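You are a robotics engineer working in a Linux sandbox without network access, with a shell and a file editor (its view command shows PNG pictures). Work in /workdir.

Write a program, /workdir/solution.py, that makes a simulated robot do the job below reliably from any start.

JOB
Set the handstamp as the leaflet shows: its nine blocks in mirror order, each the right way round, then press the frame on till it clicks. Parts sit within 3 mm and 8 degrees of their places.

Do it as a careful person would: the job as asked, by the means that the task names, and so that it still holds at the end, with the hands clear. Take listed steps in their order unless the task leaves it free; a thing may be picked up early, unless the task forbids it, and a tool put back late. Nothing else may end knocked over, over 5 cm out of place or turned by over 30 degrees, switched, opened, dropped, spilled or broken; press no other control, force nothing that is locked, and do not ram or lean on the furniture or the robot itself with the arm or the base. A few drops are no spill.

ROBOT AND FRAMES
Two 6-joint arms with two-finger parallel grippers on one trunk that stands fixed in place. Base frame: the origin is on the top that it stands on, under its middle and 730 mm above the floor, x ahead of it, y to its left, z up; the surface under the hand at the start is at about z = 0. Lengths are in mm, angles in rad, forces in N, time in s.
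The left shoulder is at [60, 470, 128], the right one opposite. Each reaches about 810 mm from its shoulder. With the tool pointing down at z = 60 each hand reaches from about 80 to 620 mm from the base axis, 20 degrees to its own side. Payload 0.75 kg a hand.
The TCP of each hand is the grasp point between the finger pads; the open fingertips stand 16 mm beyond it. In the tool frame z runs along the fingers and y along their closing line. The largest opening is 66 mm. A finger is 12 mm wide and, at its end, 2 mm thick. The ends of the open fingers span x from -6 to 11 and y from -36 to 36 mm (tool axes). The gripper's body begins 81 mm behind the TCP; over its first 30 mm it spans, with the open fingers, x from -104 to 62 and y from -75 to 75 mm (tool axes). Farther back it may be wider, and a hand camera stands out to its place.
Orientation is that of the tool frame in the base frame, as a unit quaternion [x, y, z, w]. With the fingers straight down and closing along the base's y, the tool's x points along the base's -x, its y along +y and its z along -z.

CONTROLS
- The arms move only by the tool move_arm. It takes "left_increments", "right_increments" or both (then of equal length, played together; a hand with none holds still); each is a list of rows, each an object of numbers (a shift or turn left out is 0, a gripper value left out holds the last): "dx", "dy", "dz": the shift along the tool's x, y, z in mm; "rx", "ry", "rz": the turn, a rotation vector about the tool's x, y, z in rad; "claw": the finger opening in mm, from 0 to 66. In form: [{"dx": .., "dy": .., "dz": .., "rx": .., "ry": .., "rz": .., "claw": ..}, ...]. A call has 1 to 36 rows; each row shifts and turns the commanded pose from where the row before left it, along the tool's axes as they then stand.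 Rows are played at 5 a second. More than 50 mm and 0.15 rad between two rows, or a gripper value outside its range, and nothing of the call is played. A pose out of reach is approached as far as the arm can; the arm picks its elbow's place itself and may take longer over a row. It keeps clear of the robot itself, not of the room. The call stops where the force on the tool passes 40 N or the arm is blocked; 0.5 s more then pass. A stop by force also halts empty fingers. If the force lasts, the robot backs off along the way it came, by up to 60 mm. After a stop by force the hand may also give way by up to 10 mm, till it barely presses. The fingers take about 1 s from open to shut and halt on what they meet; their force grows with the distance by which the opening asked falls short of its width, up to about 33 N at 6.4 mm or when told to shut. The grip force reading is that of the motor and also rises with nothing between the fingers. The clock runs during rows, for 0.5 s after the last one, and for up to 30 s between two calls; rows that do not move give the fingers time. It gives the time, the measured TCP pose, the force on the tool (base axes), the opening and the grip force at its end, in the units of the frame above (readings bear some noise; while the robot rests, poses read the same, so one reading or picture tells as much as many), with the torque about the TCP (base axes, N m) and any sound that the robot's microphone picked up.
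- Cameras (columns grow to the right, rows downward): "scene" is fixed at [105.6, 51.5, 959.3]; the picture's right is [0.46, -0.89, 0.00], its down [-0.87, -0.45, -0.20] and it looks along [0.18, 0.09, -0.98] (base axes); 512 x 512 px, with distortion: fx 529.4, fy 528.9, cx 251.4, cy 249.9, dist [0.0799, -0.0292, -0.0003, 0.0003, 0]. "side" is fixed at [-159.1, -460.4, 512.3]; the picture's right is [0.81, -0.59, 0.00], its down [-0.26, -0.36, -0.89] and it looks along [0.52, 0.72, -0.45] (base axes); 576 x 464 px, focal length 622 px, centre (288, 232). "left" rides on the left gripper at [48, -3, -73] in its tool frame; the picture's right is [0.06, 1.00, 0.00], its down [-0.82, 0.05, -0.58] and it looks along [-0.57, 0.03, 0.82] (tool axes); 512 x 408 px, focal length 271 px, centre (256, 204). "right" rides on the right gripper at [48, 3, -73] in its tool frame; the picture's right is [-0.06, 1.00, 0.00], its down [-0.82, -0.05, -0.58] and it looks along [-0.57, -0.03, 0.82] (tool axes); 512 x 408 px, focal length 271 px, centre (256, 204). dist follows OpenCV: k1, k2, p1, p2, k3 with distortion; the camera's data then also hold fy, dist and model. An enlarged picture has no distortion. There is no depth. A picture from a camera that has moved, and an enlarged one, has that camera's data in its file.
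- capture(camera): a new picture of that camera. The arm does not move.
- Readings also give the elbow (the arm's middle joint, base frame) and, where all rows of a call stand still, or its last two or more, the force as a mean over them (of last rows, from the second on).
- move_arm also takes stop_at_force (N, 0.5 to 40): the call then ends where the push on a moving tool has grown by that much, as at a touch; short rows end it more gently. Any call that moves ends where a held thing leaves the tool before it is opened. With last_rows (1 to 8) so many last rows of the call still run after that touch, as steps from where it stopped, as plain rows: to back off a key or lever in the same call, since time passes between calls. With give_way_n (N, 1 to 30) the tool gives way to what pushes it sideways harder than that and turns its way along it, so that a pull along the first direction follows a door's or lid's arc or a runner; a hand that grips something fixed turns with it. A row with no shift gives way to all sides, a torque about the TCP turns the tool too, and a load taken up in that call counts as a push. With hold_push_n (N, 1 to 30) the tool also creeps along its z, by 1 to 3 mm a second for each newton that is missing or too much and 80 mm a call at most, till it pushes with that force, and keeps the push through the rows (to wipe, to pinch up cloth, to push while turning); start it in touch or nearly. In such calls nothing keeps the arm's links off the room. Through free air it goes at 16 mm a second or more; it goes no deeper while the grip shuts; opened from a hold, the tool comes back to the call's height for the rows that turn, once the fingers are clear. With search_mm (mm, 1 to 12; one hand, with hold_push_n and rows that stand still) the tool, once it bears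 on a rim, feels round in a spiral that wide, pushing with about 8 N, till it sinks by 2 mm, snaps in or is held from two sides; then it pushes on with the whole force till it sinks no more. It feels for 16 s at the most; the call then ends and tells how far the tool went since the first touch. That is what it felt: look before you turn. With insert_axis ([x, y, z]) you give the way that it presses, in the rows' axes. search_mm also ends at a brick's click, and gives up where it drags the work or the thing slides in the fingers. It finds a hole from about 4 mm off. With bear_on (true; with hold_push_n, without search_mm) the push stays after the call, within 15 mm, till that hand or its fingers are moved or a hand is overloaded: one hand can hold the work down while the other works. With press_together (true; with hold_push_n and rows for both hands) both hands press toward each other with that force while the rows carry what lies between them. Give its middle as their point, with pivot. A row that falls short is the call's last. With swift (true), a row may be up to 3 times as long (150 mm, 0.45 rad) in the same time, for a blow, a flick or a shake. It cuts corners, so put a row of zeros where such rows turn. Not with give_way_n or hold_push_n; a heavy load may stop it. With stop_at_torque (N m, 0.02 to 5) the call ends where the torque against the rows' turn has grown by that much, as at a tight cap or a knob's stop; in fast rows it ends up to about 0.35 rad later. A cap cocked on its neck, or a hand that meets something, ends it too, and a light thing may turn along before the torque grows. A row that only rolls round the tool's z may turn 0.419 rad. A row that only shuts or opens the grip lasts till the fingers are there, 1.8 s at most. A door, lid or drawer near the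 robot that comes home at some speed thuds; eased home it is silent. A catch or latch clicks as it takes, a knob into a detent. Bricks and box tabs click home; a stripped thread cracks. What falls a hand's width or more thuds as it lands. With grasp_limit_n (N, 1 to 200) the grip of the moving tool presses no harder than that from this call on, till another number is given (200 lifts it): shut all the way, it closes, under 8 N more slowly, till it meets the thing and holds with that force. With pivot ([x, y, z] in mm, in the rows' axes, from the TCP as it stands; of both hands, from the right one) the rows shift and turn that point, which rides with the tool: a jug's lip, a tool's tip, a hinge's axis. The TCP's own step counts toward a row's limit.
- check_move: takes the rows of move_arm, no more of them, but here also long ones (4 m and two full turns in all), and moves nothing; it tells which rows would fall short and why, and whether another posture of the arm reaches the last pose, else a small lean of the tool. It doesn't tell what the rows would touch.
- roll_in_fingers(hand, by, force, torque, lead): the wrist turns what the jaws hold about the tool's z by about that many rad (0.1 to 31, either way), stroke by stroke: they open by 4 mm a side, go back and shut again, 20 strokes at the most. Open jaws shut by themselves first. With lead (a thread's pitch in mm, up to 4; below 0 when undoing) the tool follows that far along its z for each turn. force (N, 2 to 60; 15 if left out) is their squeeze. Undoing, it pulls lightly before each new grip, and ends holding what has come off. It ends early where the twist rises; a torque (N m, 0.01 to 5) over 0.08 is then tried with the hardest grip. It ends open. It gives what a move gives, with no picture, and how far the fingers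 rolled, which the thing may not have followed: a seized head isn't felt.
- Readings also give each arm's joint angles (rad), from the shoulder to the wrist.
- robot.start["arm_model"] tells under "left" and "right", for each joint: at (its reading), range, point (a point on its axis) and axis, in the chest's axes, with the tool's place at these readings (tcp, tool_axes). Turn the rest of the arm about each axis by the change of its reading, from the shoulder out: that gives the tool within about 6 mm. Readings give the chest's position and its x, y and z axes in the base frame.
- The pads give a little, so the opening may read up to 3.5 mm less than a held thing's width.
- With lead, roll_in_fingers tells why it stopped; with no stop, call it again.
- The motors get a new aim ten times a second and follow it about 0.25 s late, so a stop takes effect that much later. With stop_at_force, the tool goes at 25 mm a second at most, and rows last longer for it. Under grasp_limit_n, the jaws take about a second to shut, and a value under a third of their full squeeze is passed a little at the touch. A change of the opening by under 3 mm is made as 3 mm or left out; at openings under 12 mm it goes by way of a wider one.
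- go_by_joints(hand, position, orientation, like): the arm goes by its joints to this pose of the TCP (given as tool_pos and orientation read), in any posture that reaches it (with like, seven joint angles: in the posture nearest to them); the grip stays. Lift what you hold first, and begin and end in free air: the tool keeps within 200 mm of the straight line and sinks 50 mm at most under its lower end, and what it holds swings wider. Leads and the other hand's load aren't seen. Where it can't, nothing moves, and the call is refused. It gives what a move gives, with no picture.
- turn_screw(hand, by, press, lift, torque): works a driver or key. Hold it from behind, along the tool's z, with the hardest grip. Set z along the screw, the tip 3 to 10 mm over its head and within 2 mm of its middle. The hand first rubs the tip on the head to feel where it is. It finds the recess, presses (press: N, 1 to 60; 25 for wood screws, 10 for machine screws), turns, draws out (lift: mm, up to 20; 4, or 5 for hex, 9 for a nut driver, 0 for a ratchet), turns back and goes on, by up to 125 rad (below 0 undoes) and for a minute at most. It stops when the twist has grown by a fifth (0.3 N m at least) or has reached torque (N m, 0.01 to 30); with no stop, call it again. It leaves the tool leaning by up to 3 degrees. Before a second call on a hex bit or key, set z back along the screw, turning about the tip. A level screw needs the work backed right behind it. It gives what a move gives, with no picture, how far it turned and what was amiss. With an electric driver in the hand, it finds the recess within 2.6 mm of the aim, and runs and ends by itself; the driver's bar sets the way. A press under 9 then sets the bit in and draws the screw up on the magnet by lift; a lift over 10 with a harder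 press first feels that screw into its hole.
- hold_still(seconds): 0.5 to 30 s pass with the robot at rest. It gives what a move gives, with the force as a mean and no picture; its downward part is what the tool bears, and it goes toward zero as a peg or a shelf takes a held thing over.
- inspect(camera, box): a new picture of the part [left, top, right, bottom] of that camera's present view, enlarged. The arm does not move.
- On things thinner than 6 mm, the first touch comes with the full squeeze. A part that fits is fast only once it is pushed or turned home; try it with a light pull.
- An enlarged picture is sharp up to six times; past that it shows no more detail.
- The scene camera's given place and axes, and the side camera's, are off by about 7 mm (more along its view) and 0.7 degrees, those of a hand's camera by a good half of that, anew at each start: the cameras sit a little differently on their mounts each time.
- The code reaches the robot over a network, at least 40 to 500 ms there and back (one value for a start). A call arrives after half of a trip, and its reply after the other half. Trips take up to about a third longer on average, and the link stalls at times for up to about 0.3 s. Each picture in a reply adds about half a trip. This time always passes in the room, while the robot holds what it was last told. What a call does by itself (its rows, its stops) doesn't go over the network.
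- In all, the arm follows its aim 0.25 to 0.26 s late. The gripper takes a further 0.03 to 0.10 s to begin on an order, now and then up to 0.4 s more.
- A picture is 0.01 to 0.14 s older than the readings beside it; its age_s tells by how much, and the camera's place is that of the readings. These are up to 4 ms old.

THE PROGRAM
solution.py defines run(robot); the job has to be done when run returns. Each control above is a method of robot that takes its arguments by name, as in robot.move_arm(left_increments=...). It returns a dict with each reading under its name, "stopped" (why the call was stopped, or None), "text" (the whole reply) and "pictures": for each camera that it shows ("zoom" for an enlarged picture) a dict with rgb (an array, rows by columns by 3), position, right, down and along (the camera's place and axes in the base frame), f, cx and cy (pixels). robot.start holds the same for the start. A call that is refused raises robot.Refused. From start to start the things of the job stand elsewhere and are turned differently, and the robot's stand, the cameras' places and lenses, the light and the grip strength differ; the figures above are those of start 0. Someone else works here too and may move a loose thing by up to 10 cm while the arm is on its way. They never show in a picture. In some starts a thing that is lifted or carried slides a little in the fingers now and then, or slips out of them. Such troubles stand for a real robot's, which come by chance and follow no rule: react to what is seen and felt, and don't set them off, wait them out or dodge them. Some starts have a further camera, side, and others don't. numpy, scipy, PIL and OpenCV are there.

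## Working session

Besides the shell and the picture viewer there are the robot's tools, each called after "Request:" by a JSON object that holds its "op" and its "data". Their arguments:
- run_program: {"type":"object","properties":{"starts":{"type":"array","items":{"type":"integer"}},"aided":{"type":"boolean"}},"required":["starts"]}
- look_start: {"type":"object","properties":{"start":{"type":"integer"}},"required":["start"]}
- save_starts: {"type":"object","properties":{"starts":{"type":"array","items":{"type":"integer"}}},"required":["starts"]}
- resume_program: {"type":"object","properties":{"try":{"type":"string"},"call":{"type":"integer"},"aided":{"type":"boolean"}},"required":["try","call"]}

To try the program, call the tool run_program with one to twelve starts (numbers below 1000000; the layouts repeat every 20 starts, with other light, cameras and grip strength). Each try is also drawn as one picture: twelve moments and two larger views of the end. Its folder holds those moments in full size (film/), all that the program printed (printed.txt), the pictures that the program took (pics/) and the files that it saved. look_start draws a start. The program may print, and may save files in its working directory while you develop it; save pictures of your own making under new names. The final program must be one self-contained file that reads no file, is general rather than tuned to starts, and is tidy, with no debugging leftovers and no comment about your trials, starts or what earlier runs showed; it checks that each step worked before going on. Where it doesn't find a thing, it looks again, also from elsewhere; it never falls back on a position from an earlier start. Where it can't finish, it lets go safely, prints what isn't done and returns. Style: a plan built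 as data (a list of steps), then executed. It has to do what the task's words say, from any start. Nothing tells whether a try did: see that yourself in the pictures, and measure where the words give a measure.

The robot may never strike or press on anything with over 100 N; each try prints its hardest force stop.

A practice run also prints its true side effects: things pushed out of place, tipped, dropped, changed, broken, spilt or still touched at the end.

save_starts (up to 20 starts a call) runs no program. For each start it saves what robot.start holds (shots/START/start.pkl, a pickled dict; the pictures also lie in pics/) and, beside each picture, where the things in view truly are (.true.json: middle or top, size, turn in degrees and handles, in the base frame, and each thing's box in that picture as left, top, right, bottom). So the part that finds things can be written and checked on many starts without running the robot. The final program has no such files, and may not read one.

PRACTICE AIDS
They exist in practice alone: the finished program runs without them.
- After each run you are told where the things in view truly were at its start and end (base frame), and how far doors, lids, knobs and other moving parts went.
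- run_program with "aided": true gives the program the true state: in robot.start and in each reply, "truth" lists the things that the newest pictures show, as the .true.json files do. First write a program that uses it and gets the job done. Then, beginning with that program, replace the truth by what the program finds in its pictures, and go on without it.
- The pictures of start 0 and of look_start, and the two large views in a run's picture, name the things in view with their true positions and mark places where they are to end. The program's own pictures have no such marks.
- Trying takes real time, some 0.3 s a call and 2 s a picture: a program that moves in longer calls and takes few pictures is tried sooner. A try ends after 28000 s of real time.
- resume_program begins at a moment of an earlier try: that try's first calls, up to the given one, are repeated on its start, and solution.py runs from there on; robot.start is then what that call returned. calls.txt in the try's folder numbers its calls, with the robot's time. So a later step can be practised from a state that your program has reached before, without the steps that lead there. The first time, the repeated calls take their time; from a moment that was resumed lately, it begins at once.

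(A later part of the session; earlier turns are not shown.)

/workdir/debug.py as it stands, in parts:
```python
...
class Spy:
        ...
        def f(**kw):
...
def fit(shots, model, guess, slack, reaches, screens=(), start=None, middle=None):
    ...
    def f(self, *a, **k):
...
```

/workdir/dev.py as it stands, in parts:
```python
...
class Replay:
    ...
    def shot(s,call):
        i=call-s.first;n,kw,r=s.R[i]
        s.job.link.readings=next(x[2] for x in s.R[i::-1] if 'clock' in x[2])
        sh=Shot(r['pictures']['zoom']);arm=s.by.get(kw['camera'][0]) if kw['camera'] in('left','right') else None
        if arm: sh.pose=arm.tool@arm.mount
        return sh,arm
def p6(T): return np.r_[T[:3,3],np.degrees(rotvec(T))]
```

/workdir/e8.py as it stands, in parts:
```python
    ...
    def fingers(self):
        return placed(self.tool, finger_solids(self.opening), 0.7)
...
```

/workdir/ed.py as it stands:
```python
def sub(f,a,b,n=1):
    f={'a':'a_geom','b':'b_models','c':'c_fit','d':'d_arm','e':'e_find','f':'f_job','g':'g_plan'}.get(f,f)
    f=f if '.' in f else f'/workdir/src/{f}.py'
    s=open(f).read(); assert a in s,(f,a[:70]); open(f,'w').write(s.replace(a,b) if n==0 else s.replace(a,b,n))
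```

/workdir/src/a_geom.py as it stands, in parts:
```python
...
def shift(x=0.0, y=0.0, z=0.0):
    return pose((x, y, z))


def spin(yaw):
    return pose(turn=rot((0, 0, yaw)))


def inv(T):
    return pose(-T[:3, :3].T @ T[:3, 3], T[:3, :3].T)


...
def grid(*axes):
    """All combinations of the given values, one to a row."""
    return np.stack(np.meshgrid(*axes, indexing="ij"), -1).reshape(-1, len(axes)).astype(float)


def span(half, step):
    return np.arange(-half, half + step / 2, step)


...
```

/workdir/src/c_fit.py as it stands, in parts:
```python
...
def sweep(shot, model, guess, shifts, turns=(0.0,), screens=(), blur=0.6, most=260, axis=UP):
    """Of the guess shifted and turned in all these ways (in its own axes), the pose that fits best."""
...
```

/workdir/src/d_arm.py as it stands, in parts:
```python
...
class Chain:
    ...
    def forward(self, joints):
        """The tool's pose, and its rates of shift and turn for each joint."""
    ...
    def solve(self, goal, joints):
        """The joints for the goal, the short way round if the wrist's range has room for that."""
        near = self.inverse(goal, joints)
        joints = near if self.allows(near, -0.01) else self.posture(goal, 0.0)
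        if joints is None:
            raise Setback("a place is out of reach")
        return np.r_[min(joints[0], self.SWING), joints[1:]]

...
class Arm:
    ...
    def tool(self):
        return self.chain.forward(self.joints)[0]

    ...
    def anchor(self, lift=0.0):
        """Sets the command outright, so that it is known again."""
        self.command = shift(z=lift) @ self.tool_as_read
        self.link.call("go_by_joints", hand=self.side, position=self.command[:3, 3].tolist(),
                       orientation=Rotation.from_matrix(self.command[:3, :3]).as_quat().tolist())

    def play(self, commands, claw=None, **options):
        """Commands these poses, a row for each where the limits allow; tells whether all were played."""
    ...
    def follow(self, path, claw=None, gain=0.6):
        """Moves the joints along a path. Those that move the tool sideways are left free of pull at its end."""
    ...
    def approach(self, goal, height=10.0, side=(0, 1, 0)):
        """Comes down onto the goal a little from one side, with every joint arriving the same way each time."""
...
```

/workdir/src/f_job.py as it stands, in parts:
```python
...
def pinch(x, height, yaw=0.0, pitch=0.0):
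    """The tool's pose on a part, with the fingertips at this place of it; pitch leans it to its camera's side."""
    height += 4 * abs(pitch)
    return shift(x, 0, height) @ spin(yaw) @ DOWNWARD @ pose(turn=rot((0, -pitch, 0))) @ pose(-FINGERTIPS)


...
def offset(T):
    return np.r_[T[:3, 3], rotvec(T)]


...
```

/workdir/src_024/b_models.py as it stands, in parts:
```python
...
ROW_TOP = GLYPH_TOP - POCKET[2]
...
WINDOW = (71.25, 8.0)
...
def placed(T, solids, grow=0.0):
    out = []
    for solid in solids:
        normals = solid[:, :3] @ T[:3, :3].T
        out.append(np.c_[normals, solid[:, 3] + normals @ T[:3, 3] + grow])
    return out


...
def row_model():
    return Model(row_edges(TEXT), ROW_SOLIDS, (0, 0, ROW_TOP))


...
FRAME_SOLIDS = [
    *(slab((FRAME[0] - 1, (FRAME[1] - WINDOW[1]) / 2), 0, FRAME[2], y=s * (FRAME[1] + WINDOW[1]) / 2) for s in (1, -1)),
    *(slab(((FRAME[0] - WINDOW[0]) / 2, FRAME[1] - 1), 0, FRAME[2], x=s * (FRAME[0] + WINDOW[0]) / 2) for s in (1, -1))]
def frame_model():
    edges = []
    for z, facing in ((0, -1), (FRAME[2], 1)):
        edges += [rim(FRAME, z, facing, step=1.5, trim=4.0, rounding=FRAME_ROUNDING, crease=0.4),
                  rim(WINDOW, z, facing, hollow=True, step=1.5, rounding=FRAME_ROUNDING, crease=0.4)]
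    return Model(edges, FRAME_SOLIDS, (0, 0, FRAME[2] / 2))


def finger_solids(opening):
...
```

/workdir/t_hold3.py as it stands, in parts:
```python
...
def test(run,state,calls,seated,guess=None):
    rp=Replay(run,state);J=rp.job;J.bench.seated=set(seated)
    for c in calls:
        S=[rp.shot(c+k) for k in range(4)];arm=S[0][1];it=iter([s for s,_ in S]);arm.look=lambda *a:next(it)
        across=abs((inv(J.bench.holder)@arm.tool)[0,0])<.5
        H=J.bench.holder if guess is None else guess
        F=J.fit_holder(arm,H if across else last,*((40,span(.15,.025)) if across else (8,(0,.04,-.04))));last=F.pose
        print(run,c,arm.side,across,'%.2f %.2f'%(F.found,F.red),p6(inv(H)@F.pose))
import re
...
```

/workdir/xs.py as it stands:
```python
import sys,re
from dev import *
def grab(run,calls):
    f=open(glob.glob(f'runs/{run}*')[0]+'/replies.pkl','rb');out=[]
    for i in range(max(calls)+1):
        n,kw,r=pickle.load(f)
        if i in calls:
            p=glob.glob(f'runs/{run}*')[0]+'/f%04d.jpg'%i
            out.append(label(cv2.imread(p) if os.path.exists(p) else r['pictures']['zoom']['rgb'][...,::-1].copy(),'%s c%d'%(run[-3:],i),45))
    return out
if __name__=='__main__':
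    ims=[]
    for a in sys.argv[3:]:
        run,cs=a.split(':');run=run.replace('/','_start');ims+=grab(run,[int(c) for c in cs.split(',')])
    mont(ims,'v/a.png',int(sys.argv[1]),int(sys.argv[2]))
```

```bash
cd /workdir; for d in runs/027*; do echo $d; grep "sight_window" $d/log.txt | tail -4 | cut -c1-190; done
```

```text
runs/027_start140
 636.9 c402   sight_window r 0 OFF [ 0.24  2.13 20.22 -0.65  0.41 -0.01] held [-30.38   0.02   0.6   -0.46 -10.6    0.53] 
 641.6 c407   sight_window r 0 OFF [ 0.53  0.12 22.04 -0.85 -0.32  0.05] held [-30.35   0.04   0.56  -0.41 -10.6    0.52] 
 644.7 c411   sight_window r 0 OFF [-0.09  0.11 10.01 -1.64  1.26 -0.11] held [-30.52   0.03   0.58  -0.33 -11.66   0.46] 
 647.5 c415   sight_window r 0 OFF [ 1.03 -0.2   2.91 -1.23  1.    0.08] held [-30.9    0.04   0.64  -0.19 -11.57   0.45] 
runs/027_start141
 896.5 c612   sight_window r 0 OFF [ 0.07 -0.47 19.5  -0.23  0.15  0.66] held [-34.72   0.09   1.39   0.45  12.88   0.66] 
 900.7 c617   sight_window r 0 OFF [ 1.29 -1.08 20.46  0.16 -0.05  0.05] held [-34.69   0.09   1.41   0.49  12.89   0.67] 
 903.2 c621   sight_window r 0 OFF [ 0.6  -0.48 10.66 -0.11  0.02  0.17] held [-35.25   0.09   1.51   0.64  12.8    0.67] 
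 905.7 c625   sight_window r 0 OFF [ 0.76  0.11  2.41 -0.11 -0.1   0.08] held [-35.53   0.09   1.54   0.7   12.76   0.67] 
runs/027_start142
 698.0 c456   sight_window r 3 OFF [ 0.56  0.58 34.85  0.08 -0.03 -0.19] held [-34.84   0.06   1.19  -0.36   0.06  -0.51] 
 702.5 c461   sight_window r 0 OFF [ 0.5  -0.32 19.36 -0.27  0.11 -0.06] held [-34.88   0.05   1.19  -0.39   0.05  -0.48] 
 705.1 c465   sight_window r 0 OFF [-0.22 -0.23 12.4  -0.42  0.31  0.11] held [-34.87   0.05   1.26  -0.44   0.09  -0.48] 
 708.0 c469   sight_window r 0 OFF [ 1.42  0.18  2.12 -0.18  0.37 -0.22] held [-35.54   0.05   1.25  -0.39   0.01  -0.46] 
runs/027_start143
 649.6 c421   sight_window r 0 OFF [-0.27 -0.   15.04 -0.03  0.07  0.06] held [-32.92   0.08   1.65  -0.63  -0.38   0.13] 
 655.9 c427   sight_window r 0 OFF [-0.42  0.26 18.91  0.17 -0.19  0.01] held [-32.89   0.06   1.56  -0.71  -0.5    0.13] 
 658.5 c431   sight_window r 0 OFF [ 0.88 -0.23 12.84  0.04 -0.3  -0.03] held [-32.99   0.06   1.62  -0.71  -0.47   0.12] 
 661.4 c435   sight_window r 0 OFF [ 0.15 -0.02  2.85  0.01 -0.5   0.1 ] held [-32.93   0.05   1.67  -0.66  -0.43   0.11] 
runs/027_start144
1030.7 c547   sight_window l 0 OFF [-0.18 -0.56 20.17 -0.03 -0.15  0.05] held [-32.42   0.     2.07   1.2  -13.61  -0.36] 
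1036.8 c552   sight_window l 0 OFF [ 0.22  0.26 21.57  0.07  0.05  0.26] held [-32.4   -0.     2.08   1.12 -13.62  -0.35] 
1041.0 c556   sight_window l 0 OFF [-0.72  0.05  9.45  0.22 -0.07  0.09] held [-32.47   0.     2.15   1.05 -13.59  -0.33] 
1044.8 c560   sight_window l 0 OFF [ 1.24  0.35  2.61  0.25 -0.42  0.26] held [-33.11  -0.     2.19   1.02 -13.7   -0.33] 
runs/027_start145
 669.9 c383   sight_window r 0 OFF [ 1.47  0.29 22.31  0.15 -0.14  0.11] held [-33.42   0.07   3.06  -0.33  -0.28  -0.12] 
 675.3 c388   sight_window r 0 OFF [ 0.14  0.29 20.25 -0.26 -0.12  0.06] held [-33.41   0.08   3.04  -0.32  -0.3   -0.12] 
 678.5 c392   sight_window r 0 OFF [ 0.57  0.23 11.39 -0.07 -0.4   0.03] held [-33.4    0.07   3.18  -0.32  -0.23  -0.12] 
 681.9 c396   sight_window r 0 OFF [ 0.43  0.08  2.37 -0.11 -0.45  0.05] held [-33.62   0.07   3.2   -0.31  -0.26  -0.11] 
runs/027_start146
 971.8 c519   sight_window r 3 OFF [ 0.65  0.26 37.52  0.17  0.06 -0.04] held [-33.17   0.02   1.06  -1.29  -0.01  -0.18] 
 978.1 c524   sight_window r 0 OFF [-0.08  0.21 20.54  0.14  0.02 -0.11] held [-33.15  -0.     0.87  -1.59  -0.12  -0.15] 
 982.2 c528   sight_window r 0 OFF [ 0.38 -0.25 10.19  0.74  0.29 -0.16] held [-33.16   0.01   0.92  -1.68  -0.1   -0.16] 
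 986.3 c532   sight_window r 0 OFF [ 0.71 -0.22  3.74  0.65  0.06  0.14] held [-33.16  -0.     1.02  -1.66  -0.04  -0.16] 
runs/027_start147
 822.0 c468   sight_window r 0 OFF [ 1.06  1.53 18.71  0.26 -0.24  0.28] held [-34.79   0.02   1.95  -1.42   2.53  -0.2 ] 
 827.7 c473   sight_window r 0 OFF [-0.6  -0.02 20.83 -0.2   0.24 -0.18] held [-34.7    0.04   1.88  -1.23   2.52  -0.16] 
 831.7 c477   sight_window r 0 OFF [-0.29  0.24 12.77 -0.21  0.43 -0.13] held [-34.75   0.02   2.    -1.22   2.56  -0.18] 
 835.6 c481   sight_window r 0 OFF [ 0.34 -0.26  1.89 -0.07  0.07 -0.07] held [-34.75   0.01   2.04  -1.16   2.61  -0.18] 
runs/027_start148
 889.0 c468   sight_window r 0 OFF [ 2.05 -0.   18.62  0.29 -1.02 -0.02] held [-33.03   0.03   2.16  -0.2   -1.98   0.03] 
 895.1 c473   sight_window r 0 OFF [ 0.43 -0.21 20.09  0.08  0.13  0.07] held [-33.08   0.07   2.29  -0.06  -1.94   0.02] 
 899.1 c477   sight_window r 0 OFF [ 0.76 -0.26 10.35 -0.01 -0.41  0.11] held [-33.03   0.05   2.32  -0.07  -1.9    0.03] 
 903.2 c481   sight_window r 0 OFF [-0.03  0.09  3.73  0.12  0.48 -0.01] held [-33.3    0.07   2.41  -0.04  -1.82   0.01] 
runs/027_start149
 805.6 c502   sight_window l 0 OFF [ 0.76 -1.19 18.89  0.01  0.03  0.15] held [-41.18   0.01   2.86   1.03  -0.03   0.09] 
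 810.2 c507   sight_window l 0 OFF [-0.58 -0.12 20.24  0.42  0.11 -0.01] held [-41.14  -0.     2.8    0.99  -0.06   0.08] 
 813.0 c511   sight_window l 0 OFF [ 0.3  -0.07 10.77  0.39 -0.15 -0.16] held [-41.19  -0.     2.92   0.96  -0.01   0.09] 
 815.8 c515   sight_window l 0 OFF [ 1.77  0.04  2.77  0.48 -0.06  0.03] held [-41.97  -0.     2.89   0.91  -0.16   0.07] 
runs/027_start150
 750.4 c469   sight_window r 0 OFF [ 0.92  0.19 19.48  0.12 -0.21  0.26] held [-34.18   0.03   0.33  -0.5   -0.08  -0.14] 
 754.6 c474   sight_window r 0 OFF [-0.27  0.32 21.84  0.18 -0.27  0.  ] held [-34.18   0.03   0.33  -0.56  -0.08  -0.13] 
 757.2 c478   sight_window r 0 OFF [ 1.55  0.24 12.55  0.2  -1.83  0.14] held [-34.29   0.04   0.37  -0.49   0.93  -0.13] 
 759.9 c482   sight_window r 0 OFF [ 0.91 -0.29  3.72  0.25 -2.4   0.02] held [-34.3    0.04   0.36  -0.49   2.08  -0.09] 
runs/027_start151
 760.2 c463   sight_window r 3 OFF [ 0.05  1.3  35.7  -0.06 -0.12  0.56] held [-44.03   0.04  -0.23   0.03   0.15  -0.47] 
 764.9 c468   sight_window r 0 OFF [ 0.04  0.28 20.42  0.11  0.22  0.08] held [-44.08   0.06  -0.26  -0.02   0.14  -0.46] 
 767.6 c472   sight_window r 0 OFF [ 1.87 -0.03 10.12  0.01 -0.36  0.11] held [-44.19   0.06  -0.22   0.     0.14  -0.45] 
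 770.3 c476   sight_window r 0 OFF [ 2.53 -0.08  1.45  0.19 -0.66 -0.02] held [-44.11   0.07  -0.15   0.02   0.17  -0.44] 
```

```bash
cd /workdir; grep -A60 "> lay_frame" runs/027_start141/log.txt | grep -v "approach\|sight_row" | cut -c1-200 | head -50; grep -A75 "> lay_frame" runs/027_start146/log.txt | grep -v "approach" | cut -c1-200 | head -30
```

```text
 743.7 c452 > lay_frame
 743.7 c452   plan_frame right [-34.   0.] 93.63573103406601 180.0 
 752.4 c456 > pick r frame 48 200
 755.9 c458   sight_frame r 25 d [ 3.78 -1.48 -1.13  0.09] tip [-32.95   5.18 111.51  -0.83   2.47   0.26] ht_frame:0.77/0.00/430
 760.0 c460   sight_frame r 10 d [-3.33 -2.44  1.3  -0.51] tip [-34.52   1.08  32.62  -2.15  -0.51   0.75] ht_frame:0.80/0.00/518
 765.0 c463   sight_frame r 8 d [-0.33  0.22  0.22  0.03] tip [-33.5   -1.07  20.52  -4.2   -0.36  -0.12] ht_frame:0.68/0.00/443
 769.9 c466   sight_frame r 8 d [ 0.61 -0.59 -0.56 -0.07] tip [-33.53  -0.9   20.67   5.7    0.87  -0.06] ht_frame:0.77/0.00/484
 773.9 c467   sink 18.5 [ 396.29 -161.62   27.43] F [0.5, 0.6, 1.8] 
 775.6 c468   grip 0 200 (35.1, 33.3) 
 778.0 c472   gauge r held [-34.07   0.29   1.9    6.5    0.63  -0.44] measure:0.99/0.00/782
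 784.2 c477   sight_window r 6 OFF [ 0.29  1.79 55.95 -0.36  0.27  0.22] held [-34.11   0.33   1.98   6.44   0.62  -0.46] 
 788.7 c482   sight_window r 3 OFF [-0.67 -0.98 39.04  0.5  -0.2  -0.18] held [-34.12   0.26   1.99   6.02   0.67  -0.43] 
 793.0 c487   sight_window r 0 OFF [-0.56 -0.03 19.9   0.4  -0.32 -0.09] held [-34.1    0.23   2.     5.59   0.66  -0.4 ] 
 795.5 c488   sink 9.3 [265.85 -88.71  92.71] F [1.1, 1.7, 11.9] 
 795.5 c491   sight_window r 0 OFF [ 0.42 -1.24 14.48  0.18 -0.16  0.26] held [-34.16   0.29   1.9    5.62   0.74  -0.33] 
 801.5 c497   sight_window r 0 OFF [-0.21 -0.47 20.78 -0.1   0.08 -0.44] held [-34.16   0.25   1.82   5.24   0.65  -0.3 ] 
 805.8 c502   sight_window r 0 OFF [-0.59  2.08 19.82  0.56  0.14  0.39] held [-34.12   0.24   1.85   4.78   0.68  -0.3 ] 
 810.1 c507   sight_window r 0 OFF [-1.05 -0.92 19.24  0.24 -0.   -0.21] held [-34.14   0.23   1.87   4.58   0.68  -0.28] 
 814.3 c512   sight_window r 0 OFF [-0.96  0.19 21.89 -0.24 -0.06  0.02] held [-34.13   0.23   1.89   4.36   0.65  -0.26] 
 817.0 c513   sink 11.3 [264.35 -88.69  90.55] F [-0.6, -0.7, 6.3] 
 817.0 c516   sight_window r 0 OFF [ 0.53  0.24 12.36  0.03 -1.36  0.06] held [-34.04   0.06   2.5    4.38   1.54  -0.13] 
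 819.7 c517   sink 10.4 [265.74 -89.29  85.44] F [-1.2, -1.5, 19.2] 
 819.7 c520 SETBACK sight_window the frame has moved in the fingers t_window:0.67/0.00/410
 824.2 c526   gauge r True held [-33.78   0.18   1.81   2.72   8.     0.7 ] measure:0.96/0.00/741
 828.3 c530   sight_window r 6 OFF [ 0.67  0.95 57.04  0.26  0.72 -0.96] held [-34.43   0.19   1.61   2.57   7.65   0.65] 
 832.9 c535   sight_window r 3 OFF [ 0.52  0.18 37.23  0.37  0.2   0.28] held [-34.45   0.18   1.62   2.38   7.71   0.63] 
 837.3 c540   sight_window r 0 OFF [-0.02 -0.28 20.19  0.01 -0.17 -0.13] held [-34.44   0.17   1.66   2.25   7.73   0.63] 
 839.8 c541   sink 9.6 [264.26 -87.    89.32] F [0.7, 1.2, 3.5] 
 839.8 c544   sight_window r 0 OFF [ 1.6   0.28 13.29  0.25 -1.12  0.27] held [-35.15   0.17   1.7    2.2    8.4    0.75] 
 841.9 c545   sink 2.7 [264.07 -87.41  87.81] F [-0.2, 1.2, 3.4] 
 841.9 c548   sight_window r 0 OFF [ 1.58  0.16 12.23  0.43 -2.16  0.27] held [-35.27   0.16   1.68   1.97   9.3    0.83] 
 844.6 c549   sink 10.2 [264.53 -87.59  82.2 ] F [-1.4, -1.7, 14.7] 
 844.6 c552 SETBACK sight_window the frame has moved in the fingers t_window:0.87/0.00/476
 849.1 c558   gauge r True held [-34.66   0.13   1.93   1.11  12.72   0.87] measure:0.96/0.00/719
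 853.2 c562   sight_window r 6 OFF [ 1.78  1.16 58.25  0.27  0.73 -0.74] held [-34.66   0.11   1.47   0.94  12.41   0.86] 
 762.7 c394 > lay_frame
 762.7 c394   plan_frame right [-34.   0.] 65.8481304731491 180.0 
 778.2 c398   sight_row r 7 H [ 58.28 246.42  60.9   -3.52   0.06   0.72] ight_row:0.74/0.72/881
 778.2 c398 > pick r frame 48 200
 783.1 c400   sight_frame r 25 d [ 8.54  4.24 -4.84 -0.39] tip [-45.63   1.52 112.58  -2.5   -0.37   0.38] ht_frame:0.70/0.00/406
 788.0 c402   sight_frame r 10 d [-0.59 -6.95  1.68 -0.7 ] tip [-33.91   4.4   28.25  -0.5    0.1    0.82] ht_frame:0.78/0.00/432
 793.9 c405   sight_frame r 8 d [-0.64 -1.17  0.66 -0.01] tip [-33.03  -0.86  19.5    0.12   0.35   0.04] ht_frame:0.68/0.00/425
 798.5 c406   sink 17.7 [ 379.93 -139.92   25.17] F [1.1, 1.7, 1.6] 
 800.4 c407   grip 0 200 (34.9, 32.3) 
 803.1 c411   gauge r held [-32.23   0.04   1.58  -0.82   0.64  -0.26] measure:0.92/0.00/715
 811.0 c416   sight_row r 6 H [ 58.2  246.84  60.8   -3.58   0.29   0.55] t_window:0.97/0.00/785 ight_row:0.65/0.60/1045
 811.0 c416   sight_window r 6 OFF [-0.26  1.12 58.94 -0.04 -0.2   0.17] held [-31.79   0.01   1.46  -1.08   0.59  -0.25] 
 817.4 c421   sight_row r 3 H [ 58.67 248.68  62.67  -3.7    1.21   0.26] t_window:0.96/0.00/787 ight_row:0.61/0.60/891
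 817.4 c421   sight_window r 3 OFF [ 1.39  0.98 35.2   0.22  1.    0.26] held [-31.74   0.01   1.44  -1.21   0.7   -0.25] 
 823.7 c426 SETBACK sight_row the right camera does not find the row of blocks t_window:0.93/0.00/731 ight_row:0.43/0.41/457
 823.7 c426 > let_go
 823.7 c426 > put_down r
 830.7 c431   gauge r held [-30.57   0.06   1.57  -0.71   0.99  -0.15] measure:0.90/0.00/696
 841.9 c435   sink 3 [ 374.3 -142.5   36.3] F [1.0, 0.6, 1.7] 
 843.8 c436   sink 3 [ 374.79 -142.08   33.99] F [0.8, 1.3, 2.0] 
 845.7 c437   sink 3 [ 374.84 -141.75   30.67] F [0.5, 1.5, 1.9] 
 847.6 c438   sink 3 [ 375.05 -141.69   28.08] F [0.9, 0.8, 1.4] 
 849.4 c439   sink 3 [ 375.07 -141.45   25.4 ] F [2.1, 1.0, 3.4] 
 851.3 c440   sink 3 [ 375.17 -141.37   25.29] F [-1.3, 0.3, 12.5] 
 853.1 c441   grip 43.9 (43.5, 0.1) 
 863.5 c444 > prepare
 863.5 c459   take_stock H [262.12 -43.6  -89.34] seated MINT47238 | A[244, 217, -74] 6[250, -304, -84] K[316, -304, -94] | F [ 395.88 -102.47   67.22] nd_frame:0.96/0.00/684
 863.5 c459 > true_arms
 879.2 c464   fit_holder r 40 0.73 [11.94  5.64  2.36  0.15  2.    2.28] 
 879.2 c464   true_up seen [11.94  5.64  2.36 -0.04  2.    2.28] zero [ -2.  -4.  -3.  12. -19. -43.] 
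```

```bash
cd /workdir; grep -h "DROP\|LOOK" runs/023*/log.txt | cut -c1-150; ls runs | grep 023; cat mont.py
```

```text
  94.0 c60 DROP M 0.52 [ 270.   43.   23. -165.    0.]
 100.2 c62 LOOK M left
 145.3 c95 DROP I 0.24 [ 305. -103.   23. -179.    0.]
 152.7 c97 LOOK I right
 199.1 c131 DROP N 1.0 [221. -34.  67.  90.  94.]
 206.5 c133 LOOK N right
 251.6 c166 DROP T 0.45 [129. 118.   9.  -2.  98.]
 288.9 c198 DROP 4 0.39 [ 282. -111.   23.   72.    0.]
 298.5 c201 LOOK 4 right
 347.5 c236 DROP 7 1.0 [218.  -1.  67.  48.  90.]
 352.9 c238 LOOK 7 left
 391.9 c271 DROP 2 0.13 [286. 261.  16. 140.  90.]
 396.5 c273 LOOK 2 left
 448.9 c308 DROP 3 0.75 [259. 122.  23. 109.   0.]
 453.3 c310 LOOK 3 left
 497.2 c343 DROP 8 0.28 [ 225. -138.   23.   -2.    0.]
 506.4 c346 LOOK 8 right
 112.3 c68 DROP M 0.13 [356. 154.  23. 129.   0.]
 117.5 c70 LOOK M left
 170.6 c103 DROP I 0.4 [ 361.  -30.   16. -167.   90.]
 218.3 c136 DROP N 1.0 [283. -22.  67.  -1.  90.]
 227.9 c139 LOOK N right
 297.6 c182 DROP T 0.52 [ 340.   87.   19. -130.   98.]
 304.4 c184 LOOK T left
 359.3 c217 DROP 4 0.33 [ 317. -148.   23.  139.    0.]
 369.3 c220 LOOK 4 right
 427.2 c255 DROP 7 1.0 [238. -42.  16. -41.  90.]
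 437.3 c258 LOOK 7 right
 501.1 c295 DROP 2 0.32 [ 285.  171.   23. -135.    0.]
 505.6 c297 LOOK 2 left
 562.1 c331 DROP 3 0.51 [305.  37.  23.  45.   0.]
 567.7 c333 LOOK 3 left
 620.5 c366 DROP 8 0.76 [263.  -6.  74.  13.   0.]
 630.6 c369 LOOK 8 right
023_start109
023_start116
import sys,cv2,numpy as np
def mont(files,out,cols=3,size=512):
    ims=[]
    for f in files:
        i=cv2.imread(f) if isinstance(f,str) else f
        s=size/max(i.shape[:2]); i=cv2.resize(i,None,fx=s,fy=s,interpolation=cv2.INTER_AREA if s<1 else cv2.INTER_CUBIC)
        ims.append(i)
    H=max(i.shape[0] for i in ims);W=max(i.shape[1] for i in ims)
    g=[]
    for i,f in zip(ims,files):
        c=np.zeros((H,W,3),np.uint8);c[:i.shape[0],:i.shape[1]]=i
        if isinstance(f,str): cv2.putText(c,f.split('/')[-1][:-4],(2,12),0,0.45,(0,255,255),1)
        g.append(c)
    while len(g)%cols: g.append(np.zeros((H,W,3),np.uint8))
    cv2.imwrite(out,np.vstack([np.hstack(g[k:k+cols]) for k in range(0,len(g),cols)]))
if __name__=='__main__':
    mont(sys.argv[4:],sys.argv[1],int(sys.argv[2]),int(sys.argv[3]))
```

```bash
cd /workdir; python3 xs.py 4 400 023/109:133,238,273 023/116:139,184,258,369 023/109:346
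```

```text
(no output)
```

View /workdir/v/a.png

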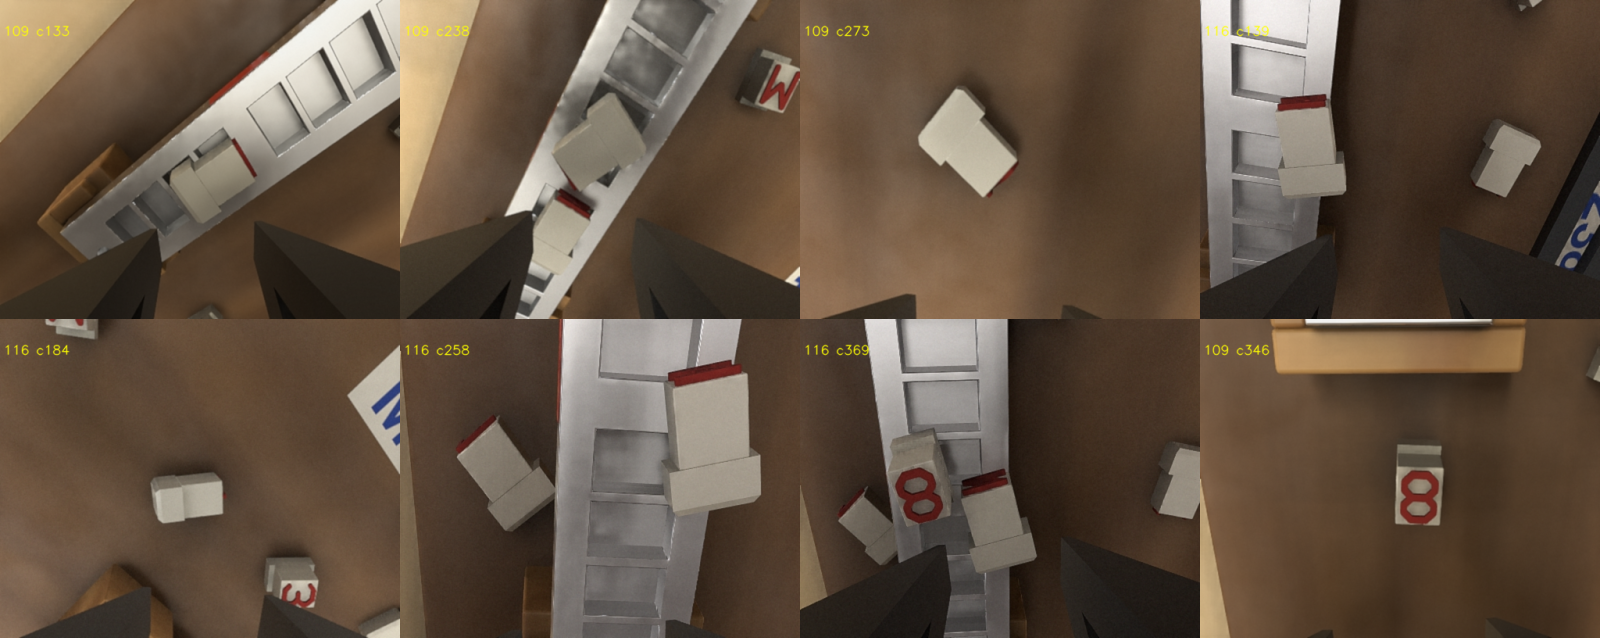

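```bash
cd /workdir; grep -B6 -A8 "STOPPED" runs/027_start142/log.txt | cut -c1-220; sed -n 388,394p runs/027_start142/calls.txt | cut -c1-400; grep -c "moved in the fingers" runs/02[4-7]*/log.txt | grep -v ":0"
```

```text
 628.5 c382   sight_frame r 8 d [0.53 0.91 0.97 0.17] tip [-34.11  -1.37  21.54   0.21  -0.04  -0.25] ht_frame:0.89/0.00/560
 633.5 c384   approach miss [ 0.78 -0.25 -1.21  0.05 -0.11 -0.11] 
 633.5 c385   sight_frame r 8 d [0.25 0.05 0.38 0.02] tip [-34.49  -0.64  18.48  -0.29  -0.01  -0.13] ht_frame:0.88/0.00/558
 637.4 c386   sink 17.7 [337.95 -61.96  29.67] F [0.0, 1.1, 1.1] 
 639.0 c387   grip 0 200 (34.8, 32.7) 
 641.4 c391   gauge r held [-34.42   0.05   2.11  -0.14   0.09  -0.35] measure:0.99/0.00/778
 642.6 c392 STOPPED move_arm stopped in row 2 (right hand): the held thing left the tool; the commanded pose is now the measured one
 646.0 c397 SETBACK sight_window the frame has moved in the fingers t_window:0.41/0.00/112
 648.3 c398 SETBACK gauge the part has slipped out of the fingers 
 648.3 c398 > let_go
 653.5 c399 > prepare
 653.5 c414   take_stock H [220.03  51.56 -90.91] seated MINT47238 | A[209, 311, -76] 6[201, -206, -86] K[266, -206, -96] | F [327.17 -22.76 -91.95] nd_frame:0.99/0.00/698
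 653.5 c414 > true_arms
 653.5 c414 > set_block M
 653.5 c414 > set_block I
388 641.4 s move_arm
389 641.5 s inspect
390 641.6 s inspect
391 641.8 s inspect
392 642.6 s move_arm
393 643.4 s go_by_joints
394 646.0 s move_arm
runs/024_start103/log.txt:2
runs/024_start104/log.txt:1
runs/024_start106/log.txt:2
runs/024_start117/log.txt:1
runs/024_start118/log.txt:1
runs/024_start130/log.txt:3
runs/024_start131/log.txt:1
runs/025_start109/log.txt:1
runs/027_start140/log.txt:2
runs/027_start141/log.txt:2
runs/027_start142/log.txt:2
runs/027_start144/log.txt:1
runs/027_start147/log.txt:4
runs/027_start148/log.txt:1
```

```bash
cd /workdir; for d in runs/024* runs/027*; do grep -B3 -A2 "moved in the fingers" $d/log.txt | grep "SETBACK\|gauge" | cut -c1-150 | sed "s/^/${d: -3} /"; done
```

```text
103  244.5 c172   gauge r held [-0.2   0.01 11.83 -0.13 -0.01  0.11] measure:0.93/1.00/128
103  251.1 c175 SETBACK sight_pocket block N has moved in the fingers t_pocket:0.74/0.74/62
103  253.1 c178   gauge r True held [-0.17  0.05 14.47 -0.03 -0.32  0.16] measure:0.92/0.98/133
103  582.3 c381 SETBACK sight_pocket block 3 has moved in the fingers t_pocket:0.79/0.79/66
103  586.3 c385   gauge l True held [ 0.83 -0.09 14.   -0.18  0.21 -0.49] measure:0.92/1.00/140
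104  903.1 c547 SETBACK sight_window the frame has moved in the fingers t_window:0.99/0.00/748
104  908.2 c553   gauge l True held [-34.34  -0.08   2.26   0.71  -5.08   0.  ] measure:0.98/0.00/800
106  469.4 c257   gauge l held [ 0.34 -0.05 12.26 -0.34  0.33 -0.18] measure:0.94/0.99/134
106  476.1 c260 SETBACK sight_pocket block 2 has moved in the fingers t_pocket:0.90/0.90/75
106  478.3 c263   gauge l True held [ 0.49 -0.01 14.2  -0.14  0.21 -0.04] measure:0.91/1.00/137
106  661.8 c375   gauge r held [-33.28   0.03   2.17  -0.4   -0.2    0.16] measure:0.99/0.00/771
106  668.6 c380 SETBACK sight_window the frame has moved in the fingers t_window:1.00/0.00/863
106  671.6 c385   gauge r True held [-33.27   0.06   2.59  -0.63  -3.3    0.05] measure:0.99/0.00/784
117  779.5 c391 SETBACK sight_window the frame has moved in the fingers t_window:0.99/0.00/456
117  786.1 c397   gauge l True held [-34.97  -0.01  -0.24   0.87   4.97   0.14] measure:0.98/0.00/761
118  151.3 c85   gauge r held [-0.86  0.01 11.2   0.14  0.14  0.14] measure:0.97/1.00/127
118  160.6 c88 SETBACK sight_pocket block I has moved in the fingers t_pocket:0.97/0.97/60
118  163.1 c91   gauge r True held [-0.84  0.01 13.57 -0.01 -0.04  0.02] measure:0.97/1.00/112
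130  364.7 c192   gauge l held [ -1.54  -0.12  13.95   0.16 -11.21  -0.16] measure:0.99/1.00/111
130  375.4 c195 SETBACK sight_pocket block T has moved in the fingers t_pocket:0.97/0.97/56
130  377.8 c198   gauge l True held [ -1.59  -0.13  15.84   0.12 -11.5    0.01] measure:0.99/1.00/117
130  500.4 c258   gauge l held [-0.25 -0.11 11.01  0.4   0.16 -0.02] measure:0.98/1.00/125
130  506.0 c261 SETBACK sight_pocket block 7 has moved in the fingers t_pocket:1.00/1.00/62
130  508.3 c264   gauge l True held [-0.19 -0.14 12.14  0.24  0.06 -0.  ] measure:0.97/1.00/125
130  572.0 c299 SETBACK sight_pocket block 2 has moved in the fingers t_pocket:0.99/0.99/82
130  576.5 c303   gauge l True held [-1.24 -0.11 12.1  -0.26  0.43 -0.07] measure:0.91/1.00/128
131  430.1 c217   gauge l held [ -0.36  -0.11  19.35   0.42 -23.04  -1.07] measure:0.93/1.00/129
131  438.1 c220 SETBACK sight_pocket block 7 has moved in the fingers t_pocket:0.77/0.77/48
131  440.7 c223   gauge l True held [ -0.42  -0.12  22.1    0.03 -23.7   -0.32] measure:0.99/0.98/135
131  440.7 c223 SETBACK seat_block the part sits badly in the fingers 
140   93.3 c61 SETBACK sight_pocket block M has moved in the fingers t_pocket:0.68/0.68/55
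140   97.4 c65   gauge l True held [-0.04  0.03 14.5  -0.13  0.04 -0.19] measure:0.90/0.99/129
140  449.6 c268   gauge l held [ 0.51  0.04 12.13  0.09  0.41 -0.23] measure:0.97/1.00/139
140  458.5 c271 SETBACK sight_pocket block 2 has moved in the fingers t_pocket:0.93/0.93/77
140  460.7 c274   gauge l True held [ 0.48  0.   13.54 -0.15  0.4  -0.48] measure:0.91/1.00/135
141  819.7 c520 SETBACK sight_window the frame has moved in the fingers t_window:0.67/0.00/410
141  824.2 c526   gauge r True held [-33.78   0.18   1.81   2.72   8.     0.7 ] measure:0.96/0.00/741
141  844.6 c552 SETBACK sight_window the frame has moved in the fingers t_window:0.87/0.00/476
141  849.1 c558   gauge r True held [-34.66   0.13   1.93   1.11  12.72   0.87] measure:0.96/0.00/719
142  546.4 c319   gauge r held [-0.86  0.06 12.78 -0.12 14.99 -0.03] measure:1.00/1.00/139
142  552.8 c322 SETBACK sight_pocket block 8 has moved in the fingers t_pocket:1.00/1.00/92
142  554.8 c325   gauge r True held [-0.94  0.09 15.01  0.06 15.87 -0.3 ] measure:1.00/1.00/131
142  641.4 c391   gauge r held [-34.42   0.05   2.11  -0.14   0.09  -0.35] measure:0.99/0.00/778
142  646.0 c397 SETBACK sight_window the frame has moved in the fingers t_window:0.41/0.00/112
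142  648.3 c398 SETBACK gauge the part has slipped out of the fingers 
144  999.8 c522 SETBACK sight_window the frame has moved in the fingers t_window:1.00/0.00/750
144 1005.9 c528   gauge l True held [-32.44  -0.01   2.22   1.27 -13.48  -0.37] measure:1.00/0.00/838
147  115.0 c69   gauge l held [ -1.45   0.01  12.9    0.08 -11.27   0.15] measure:0.86/0.95/113
147  127.6 c73 SETBACK sight_pocket block M has moved in the fingers t_pocket:0.86/0.86/70
147  130.0 c76   gauge l True held [ -1.34   0.01  13.85  -0.23 -11.13  -0.11] measure:0.97/0.95/131
147  189.6 c107   gauge r held [ 0.08  0.07 11.65  0.25  0.2   0.11] measure:1.00/1.00/116
147  198.7 c110 SETBACK sight_pocket block I has moved in the fingers t_pocket:1.00/1.00/62
147  201.2 c113   gauge r True held [ 0.03  0.05 12.96  0.06 -0.01  0.09] measure:1.00/1.00/121
147  460.1 c240   gauge l held [ 0.07 -0.04 11.14  0.25  0.17 -0.05] measure:0.98/1.00/125
147  468.0 c243 SETBACK sight_pocket block 7 has moved in the fingers t_pocket:0.98/0.98/61
147  470.5 c246   gauge l True held [ 0.24 -0.03 12.54  0.08  0.21 -0.2 ] measure:0.98/1.00/120
147  798.4 c448 SETBACK sight_window the frame has moved in the fingers t_window:0.92/0.00/617
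147  804.7 c454   gauge r True held [-34.77   0.06   2.14  -1.19   2.69  -0.21] measure:0.96/0.00/738
148  840.0 c428 SETBACK sight_window the frame has moved in the fingers t_window:1.00/0.00/550
148  846.2 c434   gauge r True held [-33.11   0.06   2.52   0.54  -2.41  -0.  ] measure:1.00/0.00/662
```

```bash
cd /workdir; rm -rf src_027; cp -r src src_027; cat > e9.py <<'EOF'
from ed import sub
sub('a','''    """A step did not work out."""
''','''    """A step did not work out."""


class Stopped(Setback):
    """A move has met something, or what the hand held has left it."""


class Slid(Setback):
    """The part has moved in the fingers."""
''')
sub('f','''class Slid(Setback):
    """The part has moved in the fingers."""


''','')
sub('d','''tells whether all were played."""''','''tells whether all were in reach."""''')
sub('d','''            if reply["stopped"] or "out of reach" in reply["text"]:
                self.anchor(10)
                return False
''','''            if reply["stopped"] or "out of reach" in reply["text"]:
                self.anchor(10)
                if reply["stopped"]:
                    raise Stopped(reply["stopped"])
                return False
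''')
sub('d','''        """Carries on straight down after an approach."""
        last = self.chain.solve(shift(z=-depth) @ self.chain.forward(self.aimed)[0], self.aimed)
        return self.follow(np.linspace(self.aimed, last, int(depth / pace) + 2), gain=0.0)
''','''        """Carries on straight down after an approach; tells whether nothing stopped it."""
        last = self.chain.solve(shift(z=-depth) @ self.chain.forward(self.aimed)[0], self.aimed)
        with contextlib.suppress(Stopped):
            return self.follow(np.linspace(self.aimed, last, int(depth / pace) + 2), gain=0.0)
        return False
''')
sub('d','''        self.play([self.command] * 4, opening, grasp_limit_n=force)
''','''        with contextlib.suppress(Stopped):
            self.play([self.command] * 4, opening, grasp_limit_n=force)
''')
sub('f','''        return offset(inv(self.holder_for[arm] @ way) @ seen.pose)
''','''        off = offset(inv(self.holder_for[arm] @ way) @ seen.pose)
        # At the top of the row it is the higher end that counts, as that is where the frame catches.
        off[2] += WINDOW[0] * abs(off[4]) * (off[2] > ROW_TOP / 2)
        return off
''')
EOF
python3 e9.py
cat > t_row.py <<'EOF'
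from dev import *
R=Replay('027_start146',394);job=R.job;arm=R.by['r']
print(p6(spin(np.pi/2)@job.holder_for[arm]))
H=job.holder_for[arm]
model=row_model()
for calls in ((396,397,398),(414,415,416),(419,420,421),(424,425,426)):
    shots=[R.shot(c)[0] for c in calls]
    for s in shots: s.screens=placed(arm.tool,finger_solids(arm.opening),0.7)
    scr=()
    if calls[0]>400:
        held=inv(pinch(-32,1.5)); f=fit(shots,frame_model(),arm.tool@held,(2,2,2,.03,.03,.03),(3,2,1.2,.7,.5)); scr=placed(f.pose,FRAME_SOLIDS,0.3)
    for name,slack in (('old',(4,4,3,.005,.01,.03)),('roll',(4,4,3,.03,.01,.03))):
      for z in (0,-3,3):
        rough=sweep(shots[1],model,H@shift(z=z),grid(span(6,.7),span(6,.7),[0]),span(.02,.02),scr)
        s=fit(shots,model,H,slack,(2,1.2,.7,.5),scr,rough)
        print(calls[0],name,z,'%.2f %.2f'%(s.found,s.red),s.count,p6(spin(np.pi/2)@s.pose))
EOF
python3 t_row.py
```

```text
[ 59.44 250.99  59.94  -3.36  -1.36   0.92]
396 old 0 0.74 0.72 880 [ 58.28 246.42  60.9   -3.52   0.07   0.72]
396 old -3 0.74 0.71 874 [ 58.3  246.42  60.91  -3.51   0.02   0.72]
396 old 3 0.74 0.72 880 [ 58.28 246.42  60.9   -3.52   0.07   0.72]
396 roll 0 0.72 0.71 771 [ 58.31 245.99  60.99  -5.11   0.03   0.71]
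396 roll -3 0.73 0.72 776 [ 58.33 246.01  60.99  -5.    -0.01   0.71]
396 roll 3 0.72 0.71 770 [ 58.31 245.99  60.99  -5.11   0.04   0.71]
414 old 0 0.65 0.60 1043 [ 58.28 246.87  60.91  -3.48   0.14   0.54]
414 old -3 0.65 0.60 1045 [ 58.29 246.86  60.92  -3.48   0.12   0.54]
414 old 3 0.65 0.60 1043 [ 58.27 246.87  60.9   -3.48   0.16   0.54]
414 roll 0 0.61 0.60 895 [ 58.3  246.66  60.95  -4.27   0.11   0.52]
414 roll -3 0.62 0.61 899 [ 58.31 246.67  60.97  -4.26   0.08   0.52]
414 roll 3 0.61 0.60 892 [ 58.29 246.66  60.95  -4.28   0.13   0.52]
419 old 0 0.61 0.60 886 [ 58.73 248.74  62.73  -3.51   1.09   0.26]
419 old -3 0.46 0.46 675 [ 59.71 248.83  63.32  -3.4   -1.23   0.35]
419 old 3 0.61 0.60 885 [ 58.72 248.74  62.73  -3.51   1.11   0.26]
419 roll 0 0.60 0.62 796 [ 58.79 248.15  62.85  -5.46   0.94   0.26]
419 roll -3 0.43 0.42 573 [ 59.76 247.3   63.46  -8.41  -1.31   0.04]
419 roll 3 0.60 0.61 793 [ 58.78 248.19  62.83  -5.33   0.98   0.26]
424 old 0 0.72 0.72 854 [ 59.17 250.08  60.25  -3.42   0.42   0.15]
424 old -3 0.71 0.71 850 [ 59.3  250.08  60.35  -3.42   0.13   0.13]
424 old 3 0.72 0.72 853 [ 59.16 250.09  60.25  -3.42   0.42   0.16]
424 roll 0 0.70 0.73 740 [ 59.15 249.97  60.23  -3.89   0.43   0.17]
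424 roll -3 0.72 0.72 859 [ 59.29 249.96  60.36  -3.85   0.16   0.13]
424 roll 3 0.70 0.73 738 [ 59.14 249.98  60.23  -3.86   0.43   0.17]
```

```bash
cd /workdir; python3 xs.py 3 560 027/146:396,397,398,419,420,421
```

```text
(no output)
```

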